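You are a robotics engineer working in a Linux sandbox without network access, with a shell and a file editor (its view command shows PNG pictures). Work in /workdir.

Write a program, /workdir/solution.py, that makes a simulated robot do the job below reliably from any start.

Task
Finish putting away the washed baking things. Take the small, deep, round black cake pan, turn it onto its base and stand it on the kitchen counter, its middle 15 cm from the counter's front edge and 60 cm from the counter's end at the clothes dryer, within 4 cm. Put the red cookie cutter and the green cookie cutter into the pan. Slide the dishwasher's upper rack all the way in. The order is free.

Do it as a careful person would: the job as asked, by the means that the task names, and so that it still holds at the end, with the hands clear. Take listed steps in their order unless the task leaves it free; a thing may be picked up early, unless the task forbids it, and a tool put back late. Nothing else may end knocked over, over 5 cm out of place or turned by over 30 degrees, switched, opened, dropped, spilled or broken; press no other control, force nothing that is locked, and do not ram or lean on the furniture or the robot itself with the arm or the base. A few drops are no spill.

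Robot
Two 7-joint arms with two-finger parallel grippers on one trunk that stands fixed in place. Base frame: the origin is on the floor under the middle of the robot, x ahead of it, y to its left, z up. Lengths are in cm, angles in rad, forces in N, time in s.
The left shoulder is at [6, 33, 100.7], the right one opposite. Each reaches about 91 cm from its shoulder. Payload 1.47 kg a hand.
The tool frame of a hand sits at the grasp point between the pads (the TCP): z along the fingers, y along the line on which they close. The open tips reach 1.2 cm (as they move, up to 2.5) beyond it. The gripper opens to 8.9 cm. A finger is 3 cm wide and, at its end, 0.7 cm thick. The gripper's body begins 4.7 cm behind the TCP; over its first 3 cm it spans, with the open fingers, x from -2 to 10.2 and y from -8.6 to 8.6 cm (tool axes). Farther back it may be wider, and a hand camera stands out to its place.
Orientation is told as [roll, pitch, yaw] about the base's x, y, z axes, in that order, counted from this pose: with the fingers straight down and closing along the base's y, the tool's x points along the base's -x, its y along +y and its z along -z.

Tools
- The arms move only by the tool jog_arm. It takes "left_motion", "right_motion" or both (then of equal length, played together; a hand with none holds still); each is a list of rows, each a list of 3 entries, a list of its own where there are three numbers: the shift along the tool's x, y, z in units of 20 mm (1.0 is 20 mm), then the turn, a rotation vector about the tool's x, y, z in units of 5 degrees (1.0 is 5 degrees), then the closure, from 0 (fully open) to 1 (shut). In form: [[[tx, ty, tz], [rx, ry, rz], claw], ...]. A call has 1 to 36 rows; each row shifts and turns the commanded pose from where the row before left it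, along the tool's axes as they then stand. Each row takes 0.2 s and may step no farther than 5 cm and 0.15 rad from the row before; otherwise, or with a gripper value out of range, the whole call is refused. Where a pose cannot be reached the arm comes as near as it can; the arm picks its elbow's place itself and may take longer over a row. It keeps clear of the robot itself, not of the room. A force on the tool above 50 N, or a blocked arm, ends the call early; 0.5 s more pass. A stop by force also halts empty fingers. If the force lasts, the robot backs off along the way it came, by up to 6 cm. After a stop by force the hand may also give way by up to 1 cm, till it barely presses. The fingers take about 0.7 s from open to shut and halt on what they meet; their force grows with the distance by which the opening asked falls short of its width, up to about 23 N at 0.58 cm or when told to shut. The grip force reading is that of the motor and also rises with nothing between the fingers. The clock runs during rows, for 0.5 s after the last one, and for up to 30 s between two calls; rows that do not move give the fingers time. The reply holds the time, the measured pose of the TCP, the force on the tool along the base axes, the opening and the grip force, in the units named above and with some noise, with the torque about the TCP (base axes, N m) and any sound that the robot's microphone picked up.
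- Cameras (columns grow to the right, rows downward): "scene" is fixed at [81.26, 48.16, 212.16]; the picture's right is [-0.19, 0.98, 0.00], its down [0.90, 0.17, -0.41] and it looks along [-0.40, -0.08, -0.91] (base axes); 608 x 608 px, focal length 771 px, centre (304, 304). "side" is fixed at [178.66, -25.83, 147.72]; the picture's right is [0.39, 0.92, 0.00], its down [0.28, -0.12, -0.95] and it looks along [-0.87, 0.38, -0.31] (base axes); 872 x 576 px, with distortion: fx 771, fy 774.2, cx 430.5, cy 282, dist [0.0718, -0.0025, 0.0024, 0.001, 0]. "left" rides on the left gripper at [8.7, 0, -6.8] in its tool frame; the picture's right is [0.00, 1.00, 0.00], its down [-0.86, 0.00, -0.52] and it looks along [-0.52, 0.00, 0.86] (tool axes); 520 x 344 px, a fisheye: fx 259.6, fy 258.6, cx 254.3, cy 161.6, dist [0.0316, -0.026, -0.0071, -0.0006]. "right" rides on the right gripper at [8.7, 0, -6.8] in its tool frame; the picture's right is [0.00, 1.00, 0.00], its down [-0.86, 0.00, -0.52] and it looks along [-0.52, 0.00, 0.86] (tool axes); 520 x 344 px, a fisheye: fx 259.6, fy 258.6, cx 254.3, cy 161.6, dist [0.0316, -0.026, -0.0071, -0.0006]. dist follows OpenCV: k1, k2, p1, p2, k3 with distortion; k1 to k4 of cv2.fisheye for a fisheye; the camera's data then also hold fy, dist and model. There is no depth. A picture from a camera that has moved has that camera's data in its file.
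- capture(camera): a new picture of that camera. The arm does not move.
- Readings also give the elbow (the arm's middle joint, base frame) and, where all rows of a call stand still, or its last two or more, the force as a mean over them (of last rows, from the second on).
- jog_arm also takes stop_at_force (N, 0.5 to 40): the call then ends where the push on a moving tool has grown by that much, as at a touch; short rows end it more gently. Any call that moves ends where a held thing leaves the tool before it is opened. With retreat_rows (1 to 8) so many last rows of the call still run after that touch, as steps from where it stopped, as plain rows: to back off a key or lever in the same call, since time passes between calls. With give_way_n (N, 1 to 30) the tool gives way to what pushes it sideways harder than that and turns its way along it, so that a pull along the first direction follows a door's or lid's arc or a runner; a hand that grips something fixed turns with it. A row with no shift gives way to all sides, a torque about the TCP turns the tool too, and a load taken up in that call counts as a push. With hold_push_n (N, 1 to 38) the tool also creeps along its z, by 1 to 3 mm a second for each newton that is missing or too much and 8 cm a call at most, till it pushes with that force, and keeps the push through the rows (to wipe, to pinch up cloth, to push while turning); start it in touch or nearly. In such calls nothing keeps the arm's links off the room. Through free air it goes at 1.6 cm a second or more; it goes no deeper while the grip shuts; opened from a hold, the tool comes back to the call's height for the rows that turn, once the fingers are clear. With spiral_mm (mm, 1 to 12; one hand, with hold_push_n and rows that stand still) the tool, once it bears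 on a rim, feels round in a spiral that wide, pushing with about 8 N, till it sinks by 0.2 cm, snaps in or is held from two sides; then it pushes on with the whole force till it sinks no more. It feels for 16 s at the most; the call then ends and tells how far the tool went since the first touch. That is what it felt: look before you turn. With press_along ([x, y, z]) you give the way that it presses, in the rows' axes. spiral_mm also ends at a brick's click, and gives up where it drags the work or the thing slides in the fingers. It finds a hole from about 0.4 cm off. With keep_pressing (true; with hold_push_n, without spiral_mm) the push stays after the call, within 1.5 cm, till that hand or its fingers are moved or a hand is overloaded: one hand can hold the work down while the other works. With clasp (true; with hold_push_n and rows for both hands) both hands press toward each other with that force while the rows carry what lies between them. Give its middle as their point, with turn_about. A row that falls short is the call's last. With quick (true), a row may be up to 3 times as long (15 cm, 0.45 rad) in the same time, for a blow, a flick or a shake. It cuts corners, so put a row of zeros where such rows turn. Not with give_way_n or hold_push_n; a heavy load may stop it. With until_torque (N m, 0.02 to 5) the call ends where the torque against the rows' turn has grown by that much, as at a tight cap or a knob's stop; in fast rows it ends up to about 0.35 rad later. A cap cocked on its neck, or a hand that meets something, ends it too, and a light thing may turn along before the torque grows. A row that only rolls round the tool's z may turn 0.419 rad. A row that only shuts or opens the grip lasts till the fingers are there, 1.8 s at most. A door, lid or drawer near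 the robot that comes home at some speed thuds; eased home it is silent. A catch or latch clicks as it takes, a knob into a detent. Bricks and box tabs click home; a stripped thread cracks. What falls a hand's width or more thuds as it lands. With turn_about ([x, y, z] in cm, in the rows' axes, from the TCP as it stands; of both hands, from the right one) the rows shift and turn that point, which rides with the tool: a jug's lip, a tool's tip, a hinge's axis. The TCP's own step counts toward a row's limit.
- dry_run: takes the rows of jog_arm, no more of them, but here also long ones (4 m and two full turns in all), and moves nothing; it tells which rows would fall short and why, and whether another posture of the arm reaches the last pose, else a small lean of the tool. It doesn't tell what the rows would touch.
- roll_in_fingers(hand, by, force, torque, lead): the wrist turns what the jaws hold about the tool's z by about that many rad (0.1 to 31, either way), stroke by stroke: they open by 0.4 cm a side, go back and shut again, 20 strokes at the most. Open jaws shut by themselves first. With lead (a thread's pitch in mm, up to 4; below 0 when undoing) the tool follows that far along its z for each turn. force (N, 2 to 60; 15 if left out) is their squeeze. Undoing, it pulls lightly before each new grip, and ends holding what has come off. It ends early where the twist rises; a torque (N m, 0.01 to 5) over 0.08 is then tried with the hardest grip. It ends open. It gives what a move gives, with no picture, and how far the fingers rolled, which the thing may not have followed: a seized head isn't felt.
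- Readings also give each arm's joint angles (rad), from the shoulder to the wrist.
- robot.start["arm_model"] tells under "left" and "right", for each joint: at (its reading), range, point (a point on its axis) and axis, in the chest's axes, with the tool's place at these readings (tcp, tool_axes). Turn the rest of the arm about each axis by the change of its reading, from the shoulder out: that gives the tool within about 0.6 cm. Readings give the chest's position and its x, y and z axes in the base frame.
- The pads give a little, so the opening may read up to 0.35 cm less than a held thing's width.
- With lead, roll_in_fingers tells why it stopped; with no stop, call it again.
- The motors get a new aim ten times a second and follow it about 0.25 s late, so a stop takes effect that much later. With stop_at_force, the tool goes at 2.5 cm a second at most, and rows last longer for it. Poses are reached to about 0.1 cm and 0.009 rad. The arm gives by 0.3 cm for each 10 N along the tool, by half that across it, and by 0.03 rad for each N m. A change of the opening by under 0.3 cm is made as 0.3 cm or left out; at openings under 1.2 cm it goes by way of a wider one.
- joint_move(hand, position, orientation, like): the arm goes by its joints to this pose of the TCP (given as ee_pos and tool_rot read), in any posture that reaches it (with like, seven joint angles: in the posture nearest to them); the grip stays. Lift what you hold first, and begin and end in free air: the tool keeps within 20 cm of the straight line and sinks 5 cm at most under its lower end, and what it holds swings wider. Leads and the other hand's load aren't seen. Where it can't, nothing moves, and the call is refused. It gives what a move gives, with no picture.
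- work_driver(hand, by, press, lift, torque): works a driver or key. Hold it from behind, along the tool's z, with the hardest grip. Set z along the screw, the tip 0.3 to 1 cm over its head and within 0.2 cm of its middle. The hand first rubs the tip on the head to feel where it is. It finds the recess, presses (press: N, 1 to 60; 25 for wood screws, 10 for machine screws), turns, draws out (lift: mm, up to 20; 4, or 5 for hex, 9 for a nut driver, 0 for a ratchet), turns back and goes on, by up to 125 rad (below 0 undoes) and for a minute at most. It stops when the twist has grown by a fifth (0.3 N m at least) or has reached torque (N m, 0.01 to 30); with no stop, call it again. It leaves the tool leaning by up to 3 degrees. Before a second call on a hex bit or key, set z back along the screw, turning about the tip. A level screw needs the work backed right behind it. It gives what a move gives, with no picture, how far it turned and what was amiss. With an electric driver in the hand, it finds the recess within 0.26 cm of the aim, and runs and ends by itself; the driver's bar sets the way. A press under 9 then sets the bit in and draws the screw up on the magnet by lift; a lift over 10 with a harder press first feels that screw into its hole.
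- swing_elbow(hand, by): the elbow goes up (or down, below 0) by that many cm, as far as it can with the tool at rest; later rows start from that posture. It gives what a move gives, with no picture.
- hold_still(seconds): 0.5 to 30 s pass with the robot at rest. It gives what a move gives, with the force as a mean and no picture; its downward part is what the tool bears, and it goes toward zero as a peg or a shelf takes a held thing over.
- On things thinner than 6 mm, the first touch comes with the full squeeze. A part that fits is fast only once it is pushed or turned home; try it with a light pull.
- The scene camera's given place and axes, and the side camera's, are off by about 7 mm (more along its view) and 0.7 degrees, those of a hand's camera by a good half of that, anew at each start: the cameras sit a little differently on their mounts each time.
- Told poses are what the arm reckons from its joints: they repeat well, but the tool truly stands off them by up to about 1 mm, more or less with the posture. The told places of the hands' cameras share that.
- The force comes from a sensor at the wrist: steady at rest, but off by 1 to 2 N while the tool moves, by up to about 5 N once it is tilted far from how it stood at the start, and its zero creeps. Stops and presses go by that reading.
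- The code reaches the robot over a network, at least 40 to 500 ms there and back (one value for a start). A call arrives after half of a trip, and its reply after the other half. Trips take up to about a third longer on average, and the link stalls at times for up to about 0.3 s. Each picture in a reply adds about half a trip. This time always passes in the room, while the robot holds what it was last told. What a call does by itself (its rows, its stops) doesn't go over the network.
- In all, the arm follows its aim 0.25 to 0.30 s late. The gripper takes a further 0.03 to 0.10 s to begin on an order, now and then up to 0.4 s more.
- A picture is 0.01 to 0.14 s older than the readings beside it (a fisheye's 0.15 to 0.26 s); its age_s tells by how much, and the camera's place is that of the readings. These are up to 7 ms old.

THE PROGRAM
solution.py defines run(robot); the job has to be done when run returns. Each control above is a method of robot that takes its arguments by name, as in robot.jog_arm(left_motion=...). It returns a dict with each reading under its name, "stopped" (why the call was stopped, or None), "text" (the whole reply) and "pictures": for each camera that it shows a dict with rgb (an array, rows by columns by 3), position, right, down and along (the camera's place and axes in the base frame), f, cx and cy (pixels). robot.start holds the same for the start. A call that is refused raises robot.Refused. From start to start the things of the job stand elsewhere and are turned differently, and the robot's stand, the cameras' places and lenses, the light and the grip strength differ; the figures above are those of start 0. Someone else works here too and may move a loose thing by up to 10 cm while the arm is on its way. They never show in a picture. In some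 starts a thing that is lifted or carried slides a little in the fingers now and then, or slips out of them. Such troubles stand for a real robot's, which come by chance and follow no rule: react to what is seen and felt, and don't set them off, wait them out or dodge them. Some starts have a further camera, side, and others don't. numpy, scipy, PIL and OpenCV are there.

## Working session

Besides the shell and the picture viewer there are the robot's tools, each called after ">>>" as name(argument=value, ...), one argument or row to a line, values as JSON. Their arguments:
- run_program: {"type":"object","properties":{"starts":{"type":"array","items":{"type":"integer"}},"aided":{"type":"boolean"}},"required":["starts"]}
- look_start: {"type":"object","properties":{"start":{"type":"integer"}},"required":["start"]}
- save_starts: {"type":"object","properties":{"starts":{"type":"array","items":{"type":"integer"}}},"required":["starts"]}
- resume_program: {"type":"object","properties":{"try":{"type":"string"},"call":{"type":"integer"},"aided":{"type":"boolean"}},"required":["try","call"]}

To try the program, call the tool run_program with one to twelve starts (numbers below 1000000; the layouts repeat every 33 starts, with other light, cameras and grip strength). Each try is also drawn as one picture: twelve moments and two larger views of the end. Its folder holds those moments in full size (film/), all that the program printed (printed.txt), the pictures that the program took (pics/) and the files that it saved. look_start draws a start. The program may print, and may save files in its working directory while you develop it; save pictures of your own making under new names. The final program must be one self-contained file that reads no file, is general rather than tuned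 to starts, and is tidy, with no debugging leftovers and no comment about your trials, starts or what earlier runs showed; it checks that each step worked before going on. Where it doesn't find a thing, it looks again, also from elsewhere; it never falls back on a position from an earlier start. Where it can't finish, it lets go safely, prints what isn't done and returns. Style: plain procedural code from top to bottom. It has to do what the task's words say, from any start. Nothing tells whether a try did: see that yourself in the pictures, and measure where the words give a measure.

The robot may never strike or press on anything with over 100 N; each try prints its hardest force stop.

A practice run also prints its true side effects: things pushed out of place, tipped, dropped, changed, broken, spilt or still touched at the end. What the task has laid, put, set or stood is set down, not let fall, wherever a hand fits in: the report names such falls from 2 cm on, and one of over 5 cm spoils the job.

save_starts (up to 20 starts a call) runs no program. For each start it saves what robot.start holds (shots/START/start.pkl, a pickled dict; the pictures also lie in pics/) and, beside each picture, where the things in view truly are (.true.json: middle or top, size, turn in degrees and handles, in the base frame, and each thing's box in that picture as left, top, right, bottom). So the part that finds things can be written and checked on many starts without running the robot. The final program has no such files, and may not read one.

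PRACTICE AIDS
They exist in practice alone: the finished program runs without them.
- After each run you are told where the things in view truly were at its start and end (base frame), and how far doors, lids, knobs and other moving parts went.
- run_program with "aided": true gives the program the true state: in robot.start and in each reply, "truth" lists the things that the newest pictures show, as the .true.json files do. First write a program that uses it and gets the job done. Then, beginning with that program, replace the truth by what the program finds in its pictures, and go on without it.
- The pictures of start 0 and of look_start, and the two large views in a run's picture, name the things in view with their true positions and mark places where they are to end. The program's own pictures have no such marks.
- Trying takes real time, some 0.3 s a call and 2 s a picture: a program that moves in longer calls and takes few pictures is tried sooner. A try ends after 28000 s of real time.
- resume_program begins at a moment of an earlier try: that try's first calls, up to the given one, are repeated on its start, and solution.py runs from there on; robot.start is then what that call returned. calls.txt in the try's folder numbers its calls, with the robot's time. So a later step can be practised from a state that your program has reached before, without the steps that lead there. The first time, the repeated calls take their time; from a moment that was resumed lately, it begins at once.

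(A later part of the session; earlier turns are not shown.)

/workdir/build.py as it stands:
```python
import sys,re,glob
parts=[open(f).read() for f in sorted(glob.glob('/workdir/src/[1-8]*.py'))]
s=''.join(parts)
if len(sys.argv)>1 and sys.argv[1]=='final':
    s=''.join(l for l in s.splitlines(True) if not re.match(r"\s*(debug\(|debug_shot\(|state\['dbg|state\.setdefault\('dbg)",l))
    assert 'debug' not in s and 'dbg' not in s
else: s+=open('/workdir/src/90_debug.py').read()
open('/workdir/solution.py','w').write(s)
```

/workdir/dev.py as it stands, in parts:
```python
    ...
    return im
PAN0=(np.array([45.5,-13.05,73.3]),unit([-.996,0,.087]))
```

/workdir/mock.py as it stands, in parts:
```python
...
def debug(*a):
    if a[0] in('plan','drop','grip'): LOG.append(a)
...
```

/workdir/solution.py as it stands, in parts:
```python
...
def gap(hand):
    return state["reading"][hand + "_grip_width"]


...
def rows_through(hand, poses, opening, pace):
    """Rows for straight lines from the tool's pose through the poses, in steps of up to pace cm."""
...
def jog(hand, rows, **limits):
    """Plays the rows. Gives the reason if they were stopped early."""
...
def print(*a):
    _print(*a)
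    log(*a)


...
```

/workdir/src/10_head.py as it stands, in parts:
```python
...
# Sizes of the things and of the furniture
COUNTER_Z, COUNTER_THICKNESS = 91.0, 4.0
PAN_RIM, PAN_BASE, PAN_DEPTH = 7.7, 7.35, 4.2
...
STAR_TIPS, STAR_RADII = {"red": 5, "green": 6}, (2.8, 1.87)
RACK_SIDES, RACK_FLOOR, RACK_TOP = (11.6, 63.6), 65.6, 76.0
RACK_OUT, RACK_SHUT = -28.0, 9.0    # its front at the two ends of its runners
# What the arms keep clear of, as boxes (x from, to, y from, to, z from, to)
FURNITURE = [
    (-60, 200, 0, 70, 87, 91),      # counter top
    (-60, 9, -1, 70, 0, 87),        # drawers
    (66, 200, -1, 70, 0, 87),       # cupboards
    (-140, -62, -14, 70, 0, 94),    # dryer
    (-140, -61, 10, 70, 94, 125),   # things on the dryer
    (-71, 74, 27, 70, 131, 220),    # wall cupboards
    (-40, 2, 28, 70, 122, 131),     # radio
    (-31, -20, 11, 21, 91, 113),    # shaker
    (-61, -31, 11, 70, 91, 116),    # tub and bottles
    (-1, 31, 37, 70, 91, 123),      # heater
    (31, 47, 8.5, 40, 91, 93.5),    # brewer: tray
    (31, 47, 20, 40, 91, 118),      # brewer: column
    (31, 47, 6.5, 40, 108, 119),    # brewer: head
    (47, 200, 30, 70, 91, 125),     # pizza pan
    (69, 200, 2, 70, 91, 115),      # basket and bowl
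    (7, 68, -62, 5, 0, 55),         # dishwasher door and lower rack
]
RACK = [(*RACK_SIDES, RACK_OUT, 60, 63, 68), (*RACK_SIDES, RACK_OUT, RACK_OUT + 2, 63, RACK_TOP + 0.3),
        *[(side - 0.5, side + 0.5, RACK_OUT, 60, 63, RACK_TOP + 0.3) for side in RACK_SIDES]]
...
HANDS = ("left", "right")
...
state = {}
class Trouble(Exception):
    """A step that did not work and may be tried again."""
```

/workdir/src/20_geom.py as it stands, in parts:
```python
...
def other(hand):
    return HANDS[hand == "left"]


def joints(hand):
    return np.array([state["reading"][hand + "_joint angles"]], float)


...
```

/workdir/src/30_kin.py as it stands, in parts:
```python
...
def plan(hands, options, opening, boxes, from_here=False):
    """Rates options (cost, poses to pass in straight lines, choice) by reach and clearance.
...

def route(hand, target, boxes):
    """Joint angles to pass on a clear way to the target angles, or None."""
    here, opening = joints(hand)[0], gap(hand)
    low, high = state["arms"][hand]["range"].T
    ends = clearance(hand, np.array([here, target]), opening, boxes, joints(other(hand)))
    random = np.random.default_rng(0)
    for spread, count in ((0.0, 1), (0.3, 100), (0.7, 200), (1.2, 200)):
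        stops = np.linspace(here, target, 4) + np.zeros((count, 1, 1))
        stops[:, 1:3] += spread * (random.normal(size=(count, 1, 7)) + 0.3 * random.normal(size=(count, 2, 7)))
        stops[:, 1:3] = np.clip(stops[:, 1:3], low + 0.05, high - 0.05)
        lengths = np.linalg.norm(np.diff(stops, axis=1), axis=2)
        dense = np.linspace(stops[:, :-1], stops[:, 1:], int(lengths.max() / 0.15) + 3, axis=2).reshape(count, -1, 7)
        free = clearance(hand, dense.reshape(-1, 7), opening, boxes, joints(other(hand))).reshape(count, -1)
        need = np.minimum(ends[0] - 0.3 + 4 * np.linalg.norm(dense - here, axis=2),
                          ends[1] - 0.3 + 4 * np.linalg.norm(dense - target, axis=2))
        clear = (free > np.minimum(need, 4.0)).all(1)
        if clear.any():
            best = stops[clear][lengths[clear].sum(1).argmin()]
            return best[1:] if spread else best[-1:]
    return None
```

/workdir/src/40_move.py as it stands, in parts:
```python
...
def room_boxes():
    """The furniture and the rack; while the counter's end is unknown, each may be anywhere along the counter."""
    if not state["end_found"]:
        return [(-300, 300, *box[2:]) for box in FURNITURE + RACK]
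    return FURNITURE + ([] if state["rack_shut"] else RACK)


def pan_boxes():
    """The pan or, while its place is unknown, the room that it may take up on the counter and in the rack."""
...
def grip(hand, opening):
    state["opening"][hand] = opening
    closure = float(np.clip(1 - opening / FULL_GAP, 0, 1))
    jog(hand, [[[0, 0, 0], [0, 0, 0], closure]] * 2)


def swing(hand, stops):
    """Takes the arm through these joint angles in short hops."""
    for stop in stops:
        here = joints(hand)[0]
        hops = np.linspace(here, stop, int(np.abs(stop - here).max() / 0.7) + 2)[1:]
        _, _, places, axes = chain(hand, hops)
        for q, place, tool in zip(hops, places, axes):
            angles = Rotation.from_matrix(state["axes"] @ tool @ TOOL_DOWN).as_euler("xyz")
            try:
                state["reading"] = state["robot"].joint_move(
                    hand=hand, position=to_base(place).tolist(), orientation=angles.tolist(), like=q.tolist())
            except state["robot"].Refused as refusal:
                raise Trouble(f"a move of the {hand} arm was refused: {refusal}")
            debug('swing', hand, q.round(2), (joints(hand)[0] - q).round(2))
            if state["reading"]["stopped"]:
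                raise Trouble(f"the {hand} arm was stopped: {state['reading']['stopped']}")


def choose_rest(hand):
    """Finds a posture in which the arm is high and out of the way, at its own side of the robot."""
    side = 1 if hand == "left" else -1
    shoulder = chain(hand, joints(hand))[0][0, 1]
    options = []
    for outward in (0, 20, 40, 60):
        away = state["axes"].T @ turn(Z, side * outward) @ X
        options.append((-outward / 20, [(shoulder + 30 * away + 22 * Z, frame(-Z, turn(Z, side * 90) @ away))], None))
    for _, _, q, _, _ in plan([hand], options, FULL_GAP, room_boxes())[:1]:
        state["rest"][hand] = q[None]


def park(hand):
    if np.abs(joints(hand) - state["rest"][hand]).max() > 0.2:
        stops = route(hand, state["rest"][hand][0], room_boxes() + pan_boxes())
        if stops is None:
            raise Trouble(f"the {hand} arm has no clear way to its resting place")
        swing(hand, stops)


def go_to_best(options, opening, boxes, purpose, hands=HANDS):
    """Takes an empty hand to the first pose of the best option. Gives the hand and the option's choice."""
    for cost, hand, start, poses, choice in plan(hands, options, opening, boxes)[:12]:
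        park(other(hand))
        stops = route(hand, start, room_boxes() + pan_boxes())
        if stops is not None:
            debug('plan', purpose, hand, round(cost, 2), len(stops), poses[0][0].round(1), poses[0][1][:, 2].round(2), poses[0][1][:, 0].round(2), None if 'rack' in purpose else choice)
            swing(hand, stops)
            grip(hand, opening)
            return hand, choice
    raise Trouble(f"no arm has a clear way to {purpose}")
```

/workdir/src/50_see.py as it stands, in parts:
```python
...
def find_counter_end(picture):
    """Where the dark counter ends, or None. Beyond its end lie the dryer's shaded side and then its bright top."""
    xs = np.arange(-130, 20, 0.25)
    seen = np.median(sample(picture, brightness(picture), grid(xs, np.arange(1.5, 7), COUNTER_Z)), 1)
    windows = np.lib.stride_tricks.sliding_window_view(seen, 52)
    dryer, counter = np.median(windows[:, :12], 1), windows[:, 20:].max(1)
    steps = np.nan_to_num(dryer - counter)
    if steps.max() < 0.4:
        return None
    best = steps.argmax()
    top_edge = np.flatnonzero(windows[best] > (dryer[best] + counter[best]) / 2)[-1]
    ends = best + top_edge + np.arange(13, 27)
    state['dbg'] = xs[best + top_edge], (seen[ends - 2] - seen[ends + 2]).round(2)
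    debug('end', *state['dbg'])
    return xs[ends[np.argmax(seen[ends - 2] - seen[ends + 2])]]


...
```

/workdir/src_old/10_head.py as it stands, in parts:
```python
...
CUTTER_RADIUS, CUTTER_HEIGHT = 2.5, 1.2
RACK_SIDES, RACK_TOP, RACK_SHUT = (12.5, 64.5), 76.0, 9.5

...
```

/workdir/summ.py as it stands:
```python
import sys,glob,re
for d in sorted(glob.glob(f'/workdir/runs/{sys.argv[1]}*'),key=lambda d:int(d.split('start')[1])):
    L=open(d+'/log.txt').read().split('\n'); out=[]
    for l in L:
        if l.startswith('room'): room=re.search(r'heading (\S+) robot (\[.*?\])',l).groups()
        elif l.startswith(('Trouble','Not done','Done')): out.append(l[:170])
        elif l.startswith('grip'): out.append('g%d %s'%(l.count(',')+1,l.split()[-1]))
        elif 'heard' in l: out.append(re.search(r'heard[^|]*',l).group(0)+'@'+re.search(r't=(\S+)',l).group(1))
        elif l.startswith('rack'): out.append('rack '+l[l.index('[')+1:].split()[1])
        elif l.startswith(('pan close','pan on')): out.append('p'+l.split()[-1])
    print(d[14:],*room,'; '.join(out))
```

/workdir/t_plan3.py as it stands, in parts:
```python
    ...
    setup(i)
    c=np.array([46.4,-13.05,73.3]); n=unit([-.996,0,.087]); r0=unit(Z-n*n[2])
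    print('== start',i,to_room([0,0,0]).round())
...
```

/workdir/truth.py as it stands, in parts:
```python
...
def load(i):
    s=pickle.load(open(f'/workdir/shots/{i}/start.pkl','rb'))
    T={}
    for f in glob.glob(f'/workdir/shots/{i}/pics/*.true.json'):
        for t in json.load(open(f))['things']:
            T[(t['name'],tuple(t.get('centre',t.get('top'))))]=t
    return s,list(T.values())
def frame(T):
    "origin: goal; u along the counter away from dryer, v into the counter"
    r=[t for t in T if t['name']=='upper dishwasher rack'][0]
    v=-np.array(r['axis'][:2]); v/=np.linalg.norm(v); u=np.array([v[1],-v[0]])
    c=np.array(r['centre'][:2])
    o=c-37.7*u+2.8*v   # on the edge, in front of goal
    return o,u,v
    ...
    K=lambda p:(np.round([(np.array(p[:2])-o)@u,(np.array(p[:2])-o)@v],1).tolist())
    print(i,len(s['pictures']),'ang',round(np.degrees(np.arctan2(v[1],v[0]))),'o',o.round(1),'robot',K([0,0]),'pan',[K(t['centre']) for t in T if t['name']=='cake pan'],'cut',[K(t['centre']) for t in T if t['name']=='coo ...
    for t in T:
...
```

```bash
cd /workdir && python3 - <<'EOF'
def sub(f,a,b):
    s=open(f).read(); assert a in s,(f,a); open(f,'w').write(s.replace(a,b))
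K='src/30_kin.py'; M='src/40_move.py'
sub(K,'''def route(hand, target, boxes):
    """Joint angles to pass on a clear way to the target angles, or None."""''','''def route(hand, target, boxes, attempt):
    """Joint angles to pass on a clear way to the target angles, or None. Later attempts give detours."""''')
sub(K,'''    random = np.random.default_rng(0)
    for spread, count in ((0.0, 1), (0.3, 100), (0.7, 200), (1.2, 200)):''','''    random = np.random.default_rng(attempt)
    for spread, count in ((0.0, 1), (0.3, 100), (0.7, 200), (1.2, 200))[attempt:]:''')
sub(M,'''    """Takes the arm through these joint angles in short hops."""''','''    """Takes the arm through these joint angles in short hops. Tells whether the robot accepted them all."""''')
sub(M,'''            except state["robot"].Refused as refusal:
                raise Trouble(f"a move of the {hand} arm was refused: {refusal}")
''','''            except state["robot"].Refused:
                debug('refused', hand, joints(hand).round(2), q.round(2))
                return False
''')
sub(M,'''{state['reading']['stopped']}")


def choose_rest''','''{state['reading']['stopped']}")
    return True


def travel(hand, target):
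    """Takes an empty hand's arm to these joint angles on a clear way. Tells whether it got there."""
    for attempt in range(3):
        stops = route(hand, target, room_boxes() + pan_boxes(), attempt)
        if stops is None:
            return False
        if swing(hand, stops):
            return True
    return False


def choose_rest''')
s=open(M).read()
i,j=s.index('def park'),s.index('# ----',s.index('def park')) if '# ----' in s[s.index('def park'):] else len(s)
s=s[:i]+'''def park(hand):
    if np.abs(joints(hand) - state["rest"][hand]).max() > 0.2 and not travel(hand, state["rest"][hand][0]):
        raise Trouble(f"the {hand} arm has no clear way to its resting place")


def go_to_best(options, opening, boxes, purpose):
    """Takes an empty hand to the first pose of the best option. Gives the hand and the option's choice."""
    tried = []
    for cost, hand, start, poses, choice in plan(HANDS, options, opening, boxes):
        if len(tried) < 8 and all(np.abs(start - earlier).max() > 0.25 for earlier in tried):
            tried.append(start)
            park(other(hand))
            debug('plan', purpose, hand, round(cost, 2), len(tried), poses[0][0].round(1), poses[0][1][:, 2].round(2), poses[0][1][:, 0].round(2), None if 'rack' in purpose else choice)
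            if travel(hand, start):
                grip(hand, opening)
                return hand, choice
    raise Trouble(f"no arm has a clear way to {purpose}")


'''+s[j:]
open(M,'w').write(s)
sub(M,'for cost, hand, start, poses, choice in plan(HANDS','for cost, hand, start, poses, choice in plan(HANDS')
sub('summ.py',"l.startswith(('Trouble',","l.startswith(('refused','Trouble',")
EOF
OMP_NUM_THREADS=1 python3 mock.py n 15 && python3 build.py; grep -B3 thud runs/010_start36/log.txt runs/010_start46/log.txt -h | cut -c1-170
```

```text
== 15 [ -8. -49.] 45 {'red': [14.0, 9.0], 'green': [24.0, 18.0]}
Done.
   v counter's end l 0.41 | v counter l 0.97 | v rack r 6.92 | pan l 2.52 (15, -1, 0) | v counter l 0.39 | red cutter l 1.17 (0,) | grip 2 4.8 | drop 2.52 | v counter l 0.27 | green cutter l 2.07 (-15,) | grip 2 4.8 | drop 2.03 | v counter l 0.33 | rack r 2.17 | v counter l 0.38 sim 200 cpu 32
jog right 63 {'stop_at_force': 15} t=224.9 p=[37.51 -9.29 76.43] F=[ -3.8 -17.3   4.8] M=[0.06 0.02 0.1 ] w=0.0 g=22.1 stop= 
jog right 63 {'stop_at_force': 15} t=231.1 p=[37.44  4.23 76.42] F=[ -5.  -16.7   3.2] M=[ 0.04 -0.06  0.07] w=0.0 g=22.1 stop= 
jog right 82 {'stop_at_force': 10} t=239.0 p=[37.44  6.52 76.43] F=[ -5.  -16.7   3.1] M=[-0.01 -0.01  0.14] w=0.0 g=22.1 stop= 
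jog right 82 {'stop_at_force': 10} t=242.2 p=[37.43  6.95 76.32] F=[-0.1 -1.1  0.6] M=[ 0.   -0.04 -0.01] w=0.0 g=22.9 stop=stopped in row 12 (right hand): the force on t
--
jog right 62 {'stop_at_force': 15} t=244.4 p=[37.47 -8.78 76.47] F=[-4.5 -9.9  3.5] M=[-0.04  0.02  0.12] w=0.0 g=21.5 stop= 
jog right 62 {'stop_at_force': 15} t=250.3 p=[37.41  4.29 76.47] F=[-4.8 -9.8  2.1] M=[-0.06  0.04  0.15] w=0.0 g=22.1 stop= 
jog right 81 {'stop_at_force': 10} t=258.2 p=[37.44  6.49 76.46] F=[-5.1 -9.6  2.4] M=[-0.08  0.04  0.13] w=0.0 g=22.3 stop= 
jog right 81 {'stop_at_force': 10} t=260.9 p=[37.44  6.7  76.48] F=[ 0.4 -0.6  0.7] M=[-0.06  0.01  0.02] w=0.0 g=22.9 stop=stopped in row 10 (right hand): the force on t
```

>>> run_program(
  starts=[119,120,121,122,123,124,125,126],
)

```text
start 119: the program ran to its end; ended at 333 s after 167 calls; force stops 0; side effects: none; picture: runs/011_start119/film.png
truly, at the start (base frame, cm): cake pan middle [66.8, -15.9, 73.3], turned -135.0 degrees; left counter top [59.4, 28.3, 91.0], turned -135.0 degrees; cookie mold middle [59.0, 30.0, 91.6], turned 54.0 degrees; cookie mold middle [53.1, 25.1, 91.6], turned 159.0 degrees; upper dishwasher rack middle [68.4, -3.0, 67.5], slid to 36.0 (shut 0.0, open 38.0); shaker lid middle [37.1, 54.8, 109.9], turned -135.0 degrees; radio tuning knob middle [54.0, 56.1, 125.8], turned to 40.0 degrees (shut 0.0, open 240.0); shaker cup middle [37.1, 54.8, 99.3], turned -135.0 degrees; cup size dial middle [74.3, 6.7, 113.2], turned to 60.0 degrees (shut 0.0, open 120.0)
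truly, at the end (base frame, cm): cake pan middle [55.0, 36.2, 93.1], turned -140.0 degrees; left counter top [59.4, 28.3, 91.0], turned -135.0 degrees; cookie mold middle [56.6, 33.4, 92.0], turned 29.0 degrees; cookie mold middle [52.4, 39.2, 92.0], turned 127.0 degrees; upper dishwasher rack middle [93.9, 22.4, 67.5], slid to -0.0 (shut 0.0, open 38.0); shaker lid middle [37.1, 54.8, 109.9], turned -135.0 degrees; radio power button middle [41.3, 69.6, 125.8], slid to -0.0 (shut 0.0, open 0.3); drink mix tub middle [28.3, 63.6, 95.7], turned -90.0 degrees; shaker cup middle [37.1, 54.8, 99.3], turned -135.0 degrees; radio tuning knob middle [54.0, 56.1, 125.8], turned to 40.0 degrees (shut 0.0, open 240.0); soy sauce bottle middle [39.2, 81.0, 100.2], turned -85.0 degrees; air freshener can middle [35.4, 91.9, 103.0], turned -85.0 degrees
truly, parts that move: upper dishwasher rack slides from 0 (shut) to 380 (open) mm: 360 at the start, -0 to 360 on the way, -0 at the end; radio tuning knob turns from 0 (shut) to 240 (open) degrees: 40 at the start, 40 to 40 on the way, 40 at the end; cup size dial turns from 0 (shut) to 120 (open) degrees: 60 at the start, 60 to 60 on the way, 60 at the end; radio power button slides from 0 (shut) to 3 (open) mm: -0 at the start, -0 to -0 on the way, -0 at the end; brew button slides from 0 (shut) to 3 (open) mm: -0 at the start, -0 to -0 on the way, -0 at the end; brewer lid turns from 0 (shut) to 80 (open) degrees: -0 at the start, -0 to -0 on the way, -0 at the end; bug lamp switch turns from 0 (shut) to 40 (open) degrees: -0 at the start, -0 to -0 on the way, -0 at the end; bug lamp tray slides from 0 (shut) to 60 (open) mm: 0 at the start, 0 to 0 on the way, 0 at the end
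Done.

start 120: the program ran to its end; ended at 310 s after 157 calls; force stops 0; side effects: none; picture: runs/011_start120/film.png
truly, at the start (base frame, cm): cake pan middle [70.3, -19.4, 73.3], turned -135.0 degrees; left counter top [62.9, 24.8, 91.0], turned -135.0 degrees; cookie mold middle [45.2, 27.9, 91.6], turned 59.0 degrees; cookie mold middle [58.3, 24.3, 91.6], turned -82.0 degrees; upper dishwasher rack middle [72.0, -6.6, 67.5], slid to 36.0 (shut 0.0, open 38.0); shaker lid middle [40.6, 51.3, 109.9], turned -135.0 degrees; shaker cup middle [40.6, 51.3, 99.3], turned -135.0 degrees; radio tuning knob middle [57.5, 52.6, 125.8], turned to 40.0 degrees (shut 0.0, open 240.0); cup size dial middle [77.8, 3.2, 113.2], turned to 60.0 degrees (shut 0.0, open 120.0)
truly, at the end (base frame, cm): cake pan middle [58.3, 32.7, 93.1], turned -168.0 degrees; left counter top [62.9, 24.8, 91.0], turned -135.0 degrees; cookie mold middle [55.6, 30.2, 92.0], turned 45.0 degrees; cookie mold middle [60.8, 35.3, 92.0], turned -136.0 degrees; upper dishwasher rack middle [97.4, 18.9, 67.5], slid to -0.0 (shut 0.0, open 38.0); radio power button middle [44.8, 66.1, 125.8], slid to -0.0 (shut 0.0, open 0.3); shaker lid middle [40.6, 51.3, 109.9], turned -135.0 degrees; drink mix tub middle [31.8, 60.1, 95.7], turned -90.0 degrees; shaker cup middle [40.6, 51.3, 99.3], turned -135.0 degrees; radio tuning knob middle [57.5, 52.6, 125.8], turned to 40.0 degrees (shut 0.0, open 240.0); soy sauce bottle middle [42.8, 77.4, 100.2], turned -85.0 degrees; air freshener can middle [38.9, 88.4, 103.0], turned -85.0 degrees
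truly, parts that move: upper dishwasher rack slides from 0 (shut) to 380 (open) mm: 360 at the start, -0 to 360 on the way, -0 at the end; radio tuning knob turns from 0 (shut) to 240 (open) degrees: 40 at the start, 40 to 40 on the way, 40 at the end; cup size dial turns from 0 (shut) to 120 (open) degrees: 60 at the start, 60 to 60 on the way, 60 at the end; brew button slides from 0 (shut) to 3 (open) mm: -0 at the start, -0 to -0 on the way, -0 at the end; brewer lid turns from 0 (shut) to 80 (open) degrees: -0 at the start, -0 to -0 on the way, -0 at the end; bug lamp switch turns from 0 (shut) to 40 (open) degrees: -0 at the start, -0 to -0 on the way, -0 at the end; bug lamp tray slides from 0 (shut) to 60 (open) mm: 0 at the start, 0 to 0 on the way, 0 at the end; towel chest top drawer slides from 0 (shut) to 370 (open) mm: 0 at the start, 0 to 0 on the way, 0 at the end
Done.

start 121: the program ran to its end; ended at 230 s after 114 calls; force stops 0; side effects: none; picture: runs/011_start121/film.png
truly, at the start (base frame, cm): cake pan middle [70.3, -19.4, 73.3], turned -135.0 degrees; left counter top [62.9, 24.8, 91.0], turned -135.0 degrees; cookie mold middle [80.7, 22.6, 91.6], turned 68.0 degrees; cookie mold middle [74.9, 14.8, 91.6], turned -146.0 degrees; upper dishwasher rack middle [72.0, -6.6, 67.5], slid to 36.0 (shut 0.0, open 38.0); shaker lid middle [40.6, 51.3, 109.9], turned -135.0 degrees; shaker cup middle [40.6, 51.3, 99.3], turned -135.0 degrees
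truly, at the end (base frame, cm): cake pan middle [58.2, 32.9, 93.1], turned -173.0 degrees; left counter top [62.9, 24.8, 91.0], turned -135.0 degrees; cookie mold middle [58.6, 29.7, 92.0], turned -180.0 degrees; cookie mold middle [57.2, 35.9, 92.0], turned -166.0 degrees; upper dishwasher rack middle [97.4, 18.9, 67.5], slid to -0.0 (shut 0.0, open 38.0); radio power button middle [44.8, 66.1, 125.8], slid to -0.0 (shut 0.0, open 0.3); shaker lid middle [40.6, 51.3, 109.9], turned -135.0 degrees; drink mix tub middle [31.8, 60.1, 95.7], turned -90.0 degrees; shaker cup middle [40.6, 51.3, 99.3], turned -135.0 degrees; radio tuning knob middle [57.5, 52.6, 125.8], turned to 40.0 degrees (shut 0.0, open 240.0); soy sauce bottle middle [42.8, 77.4, 100.2], turned -85.0 degrees; air freshener can middle [38.9, 88.4, 103.0], turned -85.0 degrees
truly, parts that move: upper dishwasher rack slides from 0 (shut) to 380 (open) mm: 360 at the start, -0 to 360 on the way, -0 at the end; radio tuning knob turns from 0 (shut) to 240 (open) degrees: 40 at the start, 40 to 40 on the way, 40 at the end; cup size dial turns from 0 (shut) to 120 (open) degrees: 60 at the start, 60 to 60 on the way, 60 at the end; brew button slides from 0 (shut) to 3 (open) mm: -0 at the start, -0 to -0 on the way, -0 at the end; brewer lid turns from 0 (shut) to 80 (open) degrees: -0 at the start, -0 to -0 on the way, -0 at the end; bug lamp switch turns from 0 (shut) to 40 (open) degrees: -0 at the start, -0 to -0 on the way, -0 at the end; bug lamp tray slides from 0 (shut) to 60 (open) mm: 0 at the start, 0 to 0 on the way, 0 at the end; towel chest top drawer slides from 0 (shut) to 370 (open) mm: 0 at the start, 0 to 0 on the way, 0 at the end
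Done.

start 122: the program ran to its end; ended at 251 s after 132 calls; force stops 0; side effects: none; picture: runs/011_start122/film.png
truly, at the start (base frame, cm): cake pan middle [70.3, -12.3, 73.3], turned -135.0 degrees; left counter top [62.9, 31.8, 91.0], turned -135.0 degrees; cookie mold middle [72.9, 17.3, 91.6], turned 149.0 degrees; cookie mold middle [57.8, 23.6, 91.6], turned 148.0 degrees; upper dishwasher rack middle [72.0, 0.5, 67.5], slid to 36.0 (shut 0.0, open 38.0); shaker lid middle [40.6, 58.3, 109.9], turned -135.0 degrees
truly, at the end (base frame, cm): cake pan middle [58.8, 39.8, 93.1], turned -143.0 degrees; left counter top [62.9, 31.8, 91.0], turned -135.0 degrees; cookie mold middle [58.8, 43.4, 92.0], turned 89.0 degrees; cookie mold middle [57.9, 36.5, 92.0], turned 165.0 degrees; upper dishwasher rack middle [97.4, 26.0, 67.5], slid to -0.0 (shut 0.0, open 38.0); shaker lid middle [40.6, 58.3, 109.9], turned -135.0 degrees; radio power button middle [44.8, 73.1, 125.8], slid to -0.0 (shut 0.0, open 0.3); drink mix tub middle [31.8, 67.2, 95.7], turned -90.0 degrees; shaker cup middle [40.6, 58.3, 99.3], turned -135.0 degrees; radio tuning knob middle [57.5, 59.6, 125.8], turned to 40.0 degrees (shut 0.0, open 240.0); soy sauce bottle middle [42.8, 84.5, 100.2], turned -85.0 degrees
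truly, parts that move: upper dishwasher rack slides from 0 (shut) to 380 (open) mm: 360 at the start, -0 to 360 on the way, -0 at the end; radio tuning knob turns from 0 (shut) to 240 (open) degrees: 40 at the start, 40 to 40 on the way, 40 at the end; radio power button slides from 0 (shut) to 3 (open) mm: -0 at the start, -0 to -0 on the way, -0 at the end; cup size dial turns from 0 (shut) to 120 (open) degrees: 60 at the start, 60 to 60 on the way, 60 at the end; brew button slides from 0 (shut) to 3 (open) mm: -0 at the start, -0 to -0 on the way, -0 at the end; brewer lid turns from 0 (shut) to 80 (open) degrees: -0 at the start, -0 to -0 on the way, -0 at the end; bug lamp switch turns from 0 (shut) to 40 (open) degrees: -0 at the start, -0 to -0 on the way, -0 at the end; towel chest top drawer slides from 0 (shut) to 370 (open) mm: 0 at the start, 0 to 0 on the way, 0 at the end
Done.

start 123: the program ran to its end; ended at 278 s after 149 calls; force stops 0; side effects: none; picture: runs/011_start123/film.png
truly, at the start (base frame, cm): cake pan middle [70.3, -19.4, 73.3], turned -135.0 degrees; left counter top [62.9, 24.8, 91.0], turned -135.0 degrees; cookie mold middle [65.0, 27.2, 91.6], turned -8.0 degrees; cookie mold middle [76.6, 18.5, 91.6], turned 18.0 degrees; upper dishwasher rack middle [72.0, -6.6, 67.5], slid to 36.0 (shut 0.0, open 38.0); shaker lid middle [40.6, 51.3, 109.9], turned -135.0 degrees; shaker cup middle [40.6, 51.3, 99.3], turned -135.0 degrees; radio tuning knob middle [57.5, 52.6, 125.8], turned to 40.0 degrees (shut 0.0, open 240.0)
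truly, at the end (base frame, cm): cake pan middle [58.4, 32.4, 93.1], turned -166.0 degrees; left counter top [62.9, 24.8, 91.0], turned -135.0 degrees; cookie mold middle [57.4, 29.6, 92.0], turned -15.0 degrees; cookie mold middle [58.5, 36.3, 92.0], turned -91.0 degrees; upper dishwasher rack middle [97.4, 18.9, 67.5], slid to -0.0 (shut 0.0, open 38.0); radio power button middle [44.8, 66.1, 125.8], slid to -0.0 (shut 0.0, open 0.3); shaker lid middle [40.6, 51.3, 109.9], turned -135.0 degrees; drink mix tub middle [31.8, 60.1, 95.7], turned -90.0 degrees; shaker cup middle [40.6, 51.3, 99.3], turned -135.0 degrees; radio tuning knob middle [57.5, 52.6, 125.8], turned to 40.0 degrees (shut 0.0, open 240.0); soy sauce bottle middle [42.8, 77.4, 100.2], turned -85.0 degrees; air freshener can middle [38.9, 88.4, 103.0], turned -85.0 degrees
truly, parts that move: upper dishwasher rack slides from 0 (shut) to 380 (open) mm: 360 at the start, -0 to 360 on the way, -0 at the end; radio tuning knob turns from 0 (shut) to 240 (open) degrees: 40 at the start, 40 to 40 on the way, 40 at the end; cup size dial turns from 0 (shut) to 120 (open) degrees: 60 at the start, 60 to 60 on the way, 60 at the end; brew button slides from 0 (shut) to 3 (open) mm: -0 at the start, -0 to -0 on the way, -0 at the end; brewer lid turns from 0 (shut) to 80 (open) degrees: -0 at the start, -0 to -0 on the way, -0 at the end; bug lamp switch turns from 0 (shut) to 40 (open) degrees: -0 at the start, -0 to -0 on the way, -0 at the end; bug lamp tray slides from 0 (shut) to 60 (open) mm: 0 at the start, 0 to 0 on the way, 0 at the end; towel chest top drawer slides from 0 (shut) to 370 (open) mm: 0 at the start, 0 to 0 on the way, 0 at the end
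Done.

start 124: the program ran to its end; ended at 314 s after 149 calls; force stops 0; side effects: none; picture: runs/011_start124/film.png
truly, at the start (base frame, cm): cake pan middle [73.8, -22.9, 73.3], turned -135.0 degrees; left counter top [66.5, 21.2, 91.0], turned -135.0 degrees; cookie mold middle [80.6, 16.6, 91.6], turned 132.0 degrees; cookie mold middle [61.7, 19.1, 91.6], turned -154.0 degrees; upper dishwasher rack middle [75.5, -10.1, 67.5], slid to 36.0 (shut 0.0, open 38.0); shaker lid middle [44.2, 47.7, 109.9], turned -135.0 degrees; shaker cup middle [44.2, 47.7, 99.3], turned -135.0 degrees; radio tuning knob middle [61.0, 49.0, 125.8], turned to 40.0 degrees (shut 0.0, open 240.0)
truly, at the end (base frame, cm): cake pan middle [61.6, 29.3, 93.1], turned -171.0 degrees; left counter top [66.5, 21.2, 91.0], turned -135.0 degrees; cookie mold middle [63.9, 27.5, 92.0], turned -143.0 degrees; cookie mold middle [59.0, 31.9, 92.0], turned -135.0 degrees; upper dishwasher rack middle [101.0, 15.4, 67.5], slid to -0.0 (shut 0.0, open 38.0); radio power button middle [48.4, 62.5, 125.8], slid to -0.0 (shut 0.0, open 0.3); shaker lid middle [44.2, 47.7, 109.9], turned -135.0 degrees; drink mix tub middle [35.3, 56.6, 95.7], turned -90.0 degrees; shaker cup middle [44.2, 47.7, 99.3], turned -135.0 degrees; soy sauce bottle middle [46.3, 73.9, 100.2], turned -85.0 degrees; air freshener can middle [42.4, 84.9, 103.0], turned -85.0 degrees; radio tuning knob middle [61.0, 49.0, 125.8], turned to 40.0 degrees (shut 0.0, open 240.0); lint trap lid middle [12.7, 88.4, 93.4], turned to -0.0 degrees (shut 0.0, open 100.0)
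truly, parts that move: upper dishwasher rack slides from 0 (shut) to 380 (open) mm: 360 at the start, -0 to 360 on the way, -0 at the end; radio tuning knob turns from 0 (shut) to 240 (open) degrees: 40 at the start, 40 to 40 on the way, 40 at the end; lint trap lid turns from 0 (shut) to 100 (open) degrees: -0 at the start, -0 to -0 on the way, -0 at the end; cup size dial turns from 0 (shut) to 120 (open) degrees: 60 at the start, 60 to 60 on the way, 60 at the end; brew button slides from 0 (shut) to 3 (open) mm: -0 at the start, -0 to -0 on the way, -0 at the end; brewer lid turns from 0 (shut) to 80 (open) degrees: -0 at the start, -0 to -0 on the way, -0 at the end; bug lamp switch turns from 0 (shut) to 40 (open) degrees: -0 at the start, -0 to -0 on the way, -0 at the end; bug lamp tray slides from 0 (shut) to 60 (open) mm: 0 at the start, 0 to 0 on the way, 0 at the end
Done.

start 125: the program ran to its end; ended at 317 s after 155 calls; force stops 0; side effects: none; picture: runs/011_start125/film.png
truly, at the start (base frame, cm): cake pan middle [70.3, -19.4, 73.3], turned -135.0 degrees; left counter top [62.9, 24.8, 91.0], turned -135.0 degrees; cookie mold middle [75.4, -2.9, 91.6], turned -160.0 degrees; cookie mold middle [66.7, 32.0, 91.6], turned 127.0 degrees; upper dishwasher rack middle [72.0, -6.6, 67.5], slid to 36.0 (shut 0.0, open 38.0); shaker lid middle [40.6, 51.3, 109.9], turned -135.0 degrees; shaker cup middle [40.6, 51.3, 99.3], turned -135.0 degrees; radio tuning knob middle [57.5, 52.6, 125.8], turned to 40.0 degrees (shut 0.0, open 240.0); cup size dial middle [77.8, 3.2, 113.2], turned to 60.0 degrees (shut 0.0, open 120.0)
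truly, at the end (base frame, cm): cake pan middle [58.5, 32.6, 93.1], turned -167.0 degrees; left counter top [62.9, 24.8, 91.0], turned -135.0 degrees; cookie mold middle [60.4, 29.5, 92.0], turned -59.0 degrees; cookie mold middle [56.0, 35.2, 92.0], turned 136.0 degrees; upper dishwasher rack middle [97.4, 18.9, 67.5], slid to -0.0 (shut 0.0, open 38.0); radio power button middle [44.8, 66.1, 125.8], slid to -0.0 (shut 0.0, open 0.3); shaker lid middle [40.6, 51.3, 109.9], turned -135.0 degrees; drink mix tub middle [31.8, 60.1, 95.7], turned -90.0 degrees; shaker cup middle [40.6, 51.3, 99.3], turned -135.0 degrees; radio tuning knob middle [57.5, 52.6, 125.8], turned to 40.0 degrees (shut 0.0, open 240.0); soy sauce bottle middle [42.8, 77.4, 100.2], turned -85.0 degrees; air freshener can middle [38.9, 88.4, 103.0], turned -85.0 degrees
truly, parts that move: upper dishwasher rack slides from 0 (shut) to 380 (open) mm: 360 at the start, -0 to 360 on the way, -0 at the end; radio tuning knob turns from 0 (shut) to 240 (open) degrees: 40 at the start, 40 to 40 on the way, 40 at the end; cup size dial turns from 0 (shut) to 120 (open) degrees: 60 at the start, 60 to 60 on the way, 60 at the end; brew button slides from 0 (shut) to 3 (open) mm: -0 at the start, -0 to -0 on the way, -0 at the end; brewer lid turns from 0 (shut) to 80 (open) degrees: -0 at the start, -0 to -0 on the way, -0 at the end; bug lamp switch turns from 0 (shut) to 40 (open) degrees: -0 at the start, -0 to -0 on the way, -0 at the end; bug lamp tray slides from 0 (shut) to 60 (open) mm: 0 at the start, 0 to 0 on the way, 0 at the end; towel chest top drawer slides from 0 (shut) to 370 (open) mm: 0 at the start, 0 to 0 on the way, 0 at the end
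Done.

start 126: the program ran to its end; ended at 248 s after 127 calls; force stops 0; side effects: none; picture: runs/011_start126/film.png
truly, at the start (base frame, cm): cake pan middle [63.2, -12.3, 73.3], turned -135.0 degrees; left counter top [55.9, 31.8, 91.0], turned -135.0 degrees; cookie mold middle [67.4, 4.9, 91.6], turned 57.0 degrees; cookie mold middle [68.2, 31.1, 91.6], turned -157.0 degrees; upper dishwasher rack middle [64.9, 0.5, 67.5], slid to 36.0 (shut 0.0, open 38.0); cup size dial middle [70.7, 10.2, 113.2], turned to 60.0 degrees (shut 0.0, open 120.0); shaker lid middle [33.6, 58.3, 109.9], turned -135.0 degrees; shaker cup middle [33.6, 58.3, 99.3], turned -135.0 degrees; brew button middle [76.8, 4.7, 113.2], slid to -0.0 (shut 0.0, open 0.3); radio tuning knob middle [50.4, 59.6, 125.8], turned to 40.0 degrees (shut 0.0, open 240.0)
truly, at the end (base frame, cm): cake pan middle [51.9, 38.8, 93.1], turned -137.0 degrees; left counter top [55.9, 31.8, 91.0], turned -135.0 degrees; cookie mold middle [50.1, 41.9, 92.0], turned 119.0 degrees; cookie mold middle [52.9, 35.5, 92.0], turned -166.0 degrees; upper dishwasher rack middle [90.4, 26.0, 67.5], slid to -0.0 (shut 0.0, open 38.0); shaker lid middle [33.6, 58.3, 109.9], turned -135.0 degrees; radio power button middle [37.7, 73.1, 125.8], slid to -0.0 (shut 0.0, open 0.3); shaker cup middle [33.6, 58.3, 99.3], turned -135.0 degrees; drink mix tub middle [24.7, 67.2, 95.7], turned -90.0 degrees; radio tuning knob middle [50.4, 59.6, 125.8], turned to 40.0 degrees (shut 0.0, open 240.0); soy sauce bottle middle [35.7, 84.5, 100.2], turned -85.0 degrees; air freshener can middle [31.8, 95.5, 103.0], turned -85.0 degrees
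truly, parts that move: upper dishwasher rack slides from 0 (shut) to 380 (open) mm: 360 at the start, -0 to 360 on the way, -0 at the end; cup size dial turns from 0 (shut) to 120 (open) degrees: 60 at the start, 60 to 60 on the way, 60 at the end; brew button slides from 0 (shut) to 3 (open) mm: -0 at the start, -0 to -0 on the way, -0 at the end; radio tuning knob turns from 0 (shut) to 240 (open) degrees: 40 at the start, 40 to 40 on the way, 40 at the end; radio power button slides from 0 (shut) to 3 (open) mm: -0 at the start, -0 to -0 on the way, -0 at the end; brewer lid turns from 0 (shut) to 80 (open) degrees: -0 at the start, -0 to -0 on the way, -0 at the end; bug lamp switch turns from 0 (shut) to 40 (open) degrees: -0 at the start, -0 to -0 on the way, -0 at the end; bug lamp tray slides from 0 (shut) to 60 (open) mm: 0 at the start, 0 to 0 on the way, 0 at the end
Done.
```

```bash
cd /workdir && python3 summ.py 011 | cut -c1-200 && python3 - <<'EOF'
def sub(f,a,b):
    s=open(f).read(); assert a in s,(f,a); open(f,'w').write(s.replace(a,b))
H='src/10_head.py'
s=open(H).read()
i,j=s.index('FURNITURE = ['),s.index('RACK = [')
s=s[:i]+'''FURNITURE = [
    (-60, 200, 0, 70, 87, 91),      # counter top
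    (-60, 10, -1, 70, 0, 87),       # drawers
    (67, 200, -1, 70, 0, 87),       # cupboards
    (-140, -61, -14, 70, 0, 94),    # dryer
    (-140, -60, 10, 70, 94, 125),   # things on the dryer
    (-70, 75, 27, 70, 131, 220),    # wall cupboards
    (-39, 3, 28, 70, 122, 131),     # radio
    (-30, -19, 11, 21, 91, 113),    # shaker
    (-60, -30, 11, 70, 91, 116),    # tub and bottles
    (0, 32, 37, 70, 91, 123),       # heater
    (32, 48, 8.5, 40, 91, 93.5),    # brewer: tray
    (32, 48, 20, 40, 91, 118),      # brewer: column
    (32, 48, 6.5, 40, 108, 119),    # brewer: head
    (48, 200, 30, 70, 91, 125),     # pizza pan
    (70, 200, 2, 70, 91, 115),      # basket and bowl
    (8, 69, -62, 5, 0, 55),         # dishwasher door and lower rack
]
'''+s[j:]
s=s.replace('(11.6, 63.6)','(12.5, 64.5)')
open(H,'w').write(s)
sub('truth.py','c-37.7*u','c-38.6*u')
sub('dev.py','[45.5,-13.05,73.3]','[46.4,-13.05,73.3]')
sub('src/50_see.py','return xs[ends[np.argmax(seen[ends - 2] - seen[ends + 2])]]','return xs[ends[np.argmax(seen[ends - 2] - seen[ends + 2])]] - COUNTER_BEVEL')
sub(H,'COUNTER_Z, COUNTER_THICKNESS = 91.0, 4.0','COUNTER_Z, COUNTER_THICKNESS, COUNTER_BEVEL = 91.0, 4.0, 0.8')
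import truth,pickle
tab={}
for i,inj in ((3,('pan',0,.3)),(5,('pan',0,.95)),(8,('pan',1,.5)),(13,('pan',2,.1)),(15,('pan',2,.7)),(17,('cutter',1,.6))):
    s,_=truth.load(i); tab[tuple(round(x) for x in s['left_ee_pos'])]=inj
print(tab)
open('inject.py','w').write(f'''

FAULTS = {tab}
_glide, _carry = glide, carry


def carry(hand, poses, pace):
    state['carrying'] = True
    try:
        _carry(hand, poses, pace)
    finally:
        state['carrying'] = False


def glide(hand, poses, pace=3.0):
    fault = FAULTS.get(tuple(round(x) for x in state['robot'].start['left_ee_pos']))
    kind = 'pan' if gap(hand) < 2 else 'cutter'
    if state.get('carrying') and fault and kind == fault[0] and not state.get('faulted') and len(state['trail']) - 2 == fault[1]:
        state['faulted'] = True
        rows = rows_through(hand, poses, 0, pace)
        jog(hand, rows[:max(1, int(len(rows) * fault[2]))])
        grip(hand, gap(hand) + 2.5)
        state['robot'].hold_still(seconds=1.5)
        grip(hand, 0)
        raise Trouble('injected ' + str(fault))
    _glide(hand, poses, pace)
''')
EOF
python3 build.py && cat inject.py >> solution.py
```

```text
011_start119 -45.20 [-13.08 -49.55   0.  ] g1 4.8; g1 4.84; p1.0; p0.85; g2 4.84; p0.75; g2 4.8; p0.87; rack 8.9; p0.68; Done.
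011_start120 -45.60 [-17.48 -49.79   0.  ] g3 4.79; p1.28; p1.48; g1 4.79; p1.47; g2 4.79; p1.14; heard: thud@287.8; rack 9.03; p1.38; Done.
011_start121 -45.25 [-17.39 -49.61   0.  ] p1.25; p1.34; g1 4.83; p1.32; g1 4.92; p1.26; rack 8.93; p1.27; Done.
011_start122 -45.55 [-12.69 -54.46   0.  ] p0.84; p1.52; g2 4.79; p1.52; g2 4.93; p1.03; rack 9.31; p1.4; Done.
011_start123 -45.20 [-18.08 -49.56   0.  ] g2 4.8; p1.21; p1.4; g1 4.84; p1.32; g1 4.8; p0.95; rack 8.92; p1.16; Done.
011_start124 -45.20 [-22.33 -49.58   0.  ] g1 4.89; p1.25; p1.36; g2 4.81; p1.3; g1 5.15; p1.33; heard: thud@291.5; rack 8.97; p1.14; Done.
011_start125 -44.85 [-18.23 -49.59   0.  ] g1 4.84; p1.22; p1.45; g2 4.8; p1.45; g1 4.92; p1.17; rack 8.62; p1.27; Done.
011_start126 -45.20 [ -8.83 -49.13   0.  ] p0.88; p1.32; g1 4.88; p1.25; g2 4.88; p0.95; rack 9.31; p1.12; Done.
{(32, 22, 117): ('pan', 0, 0.3), (36, 16, 123): ('pan', 0, 0.95), (40, 23, 116): ('pan', 1, 0.5), (35, 18, 120): ('pan', 2, 0.1), (34, 20, 122): ('pan', 2, 0.7), (37, 13, 115): ('cutter', 1, 0.6)}
```

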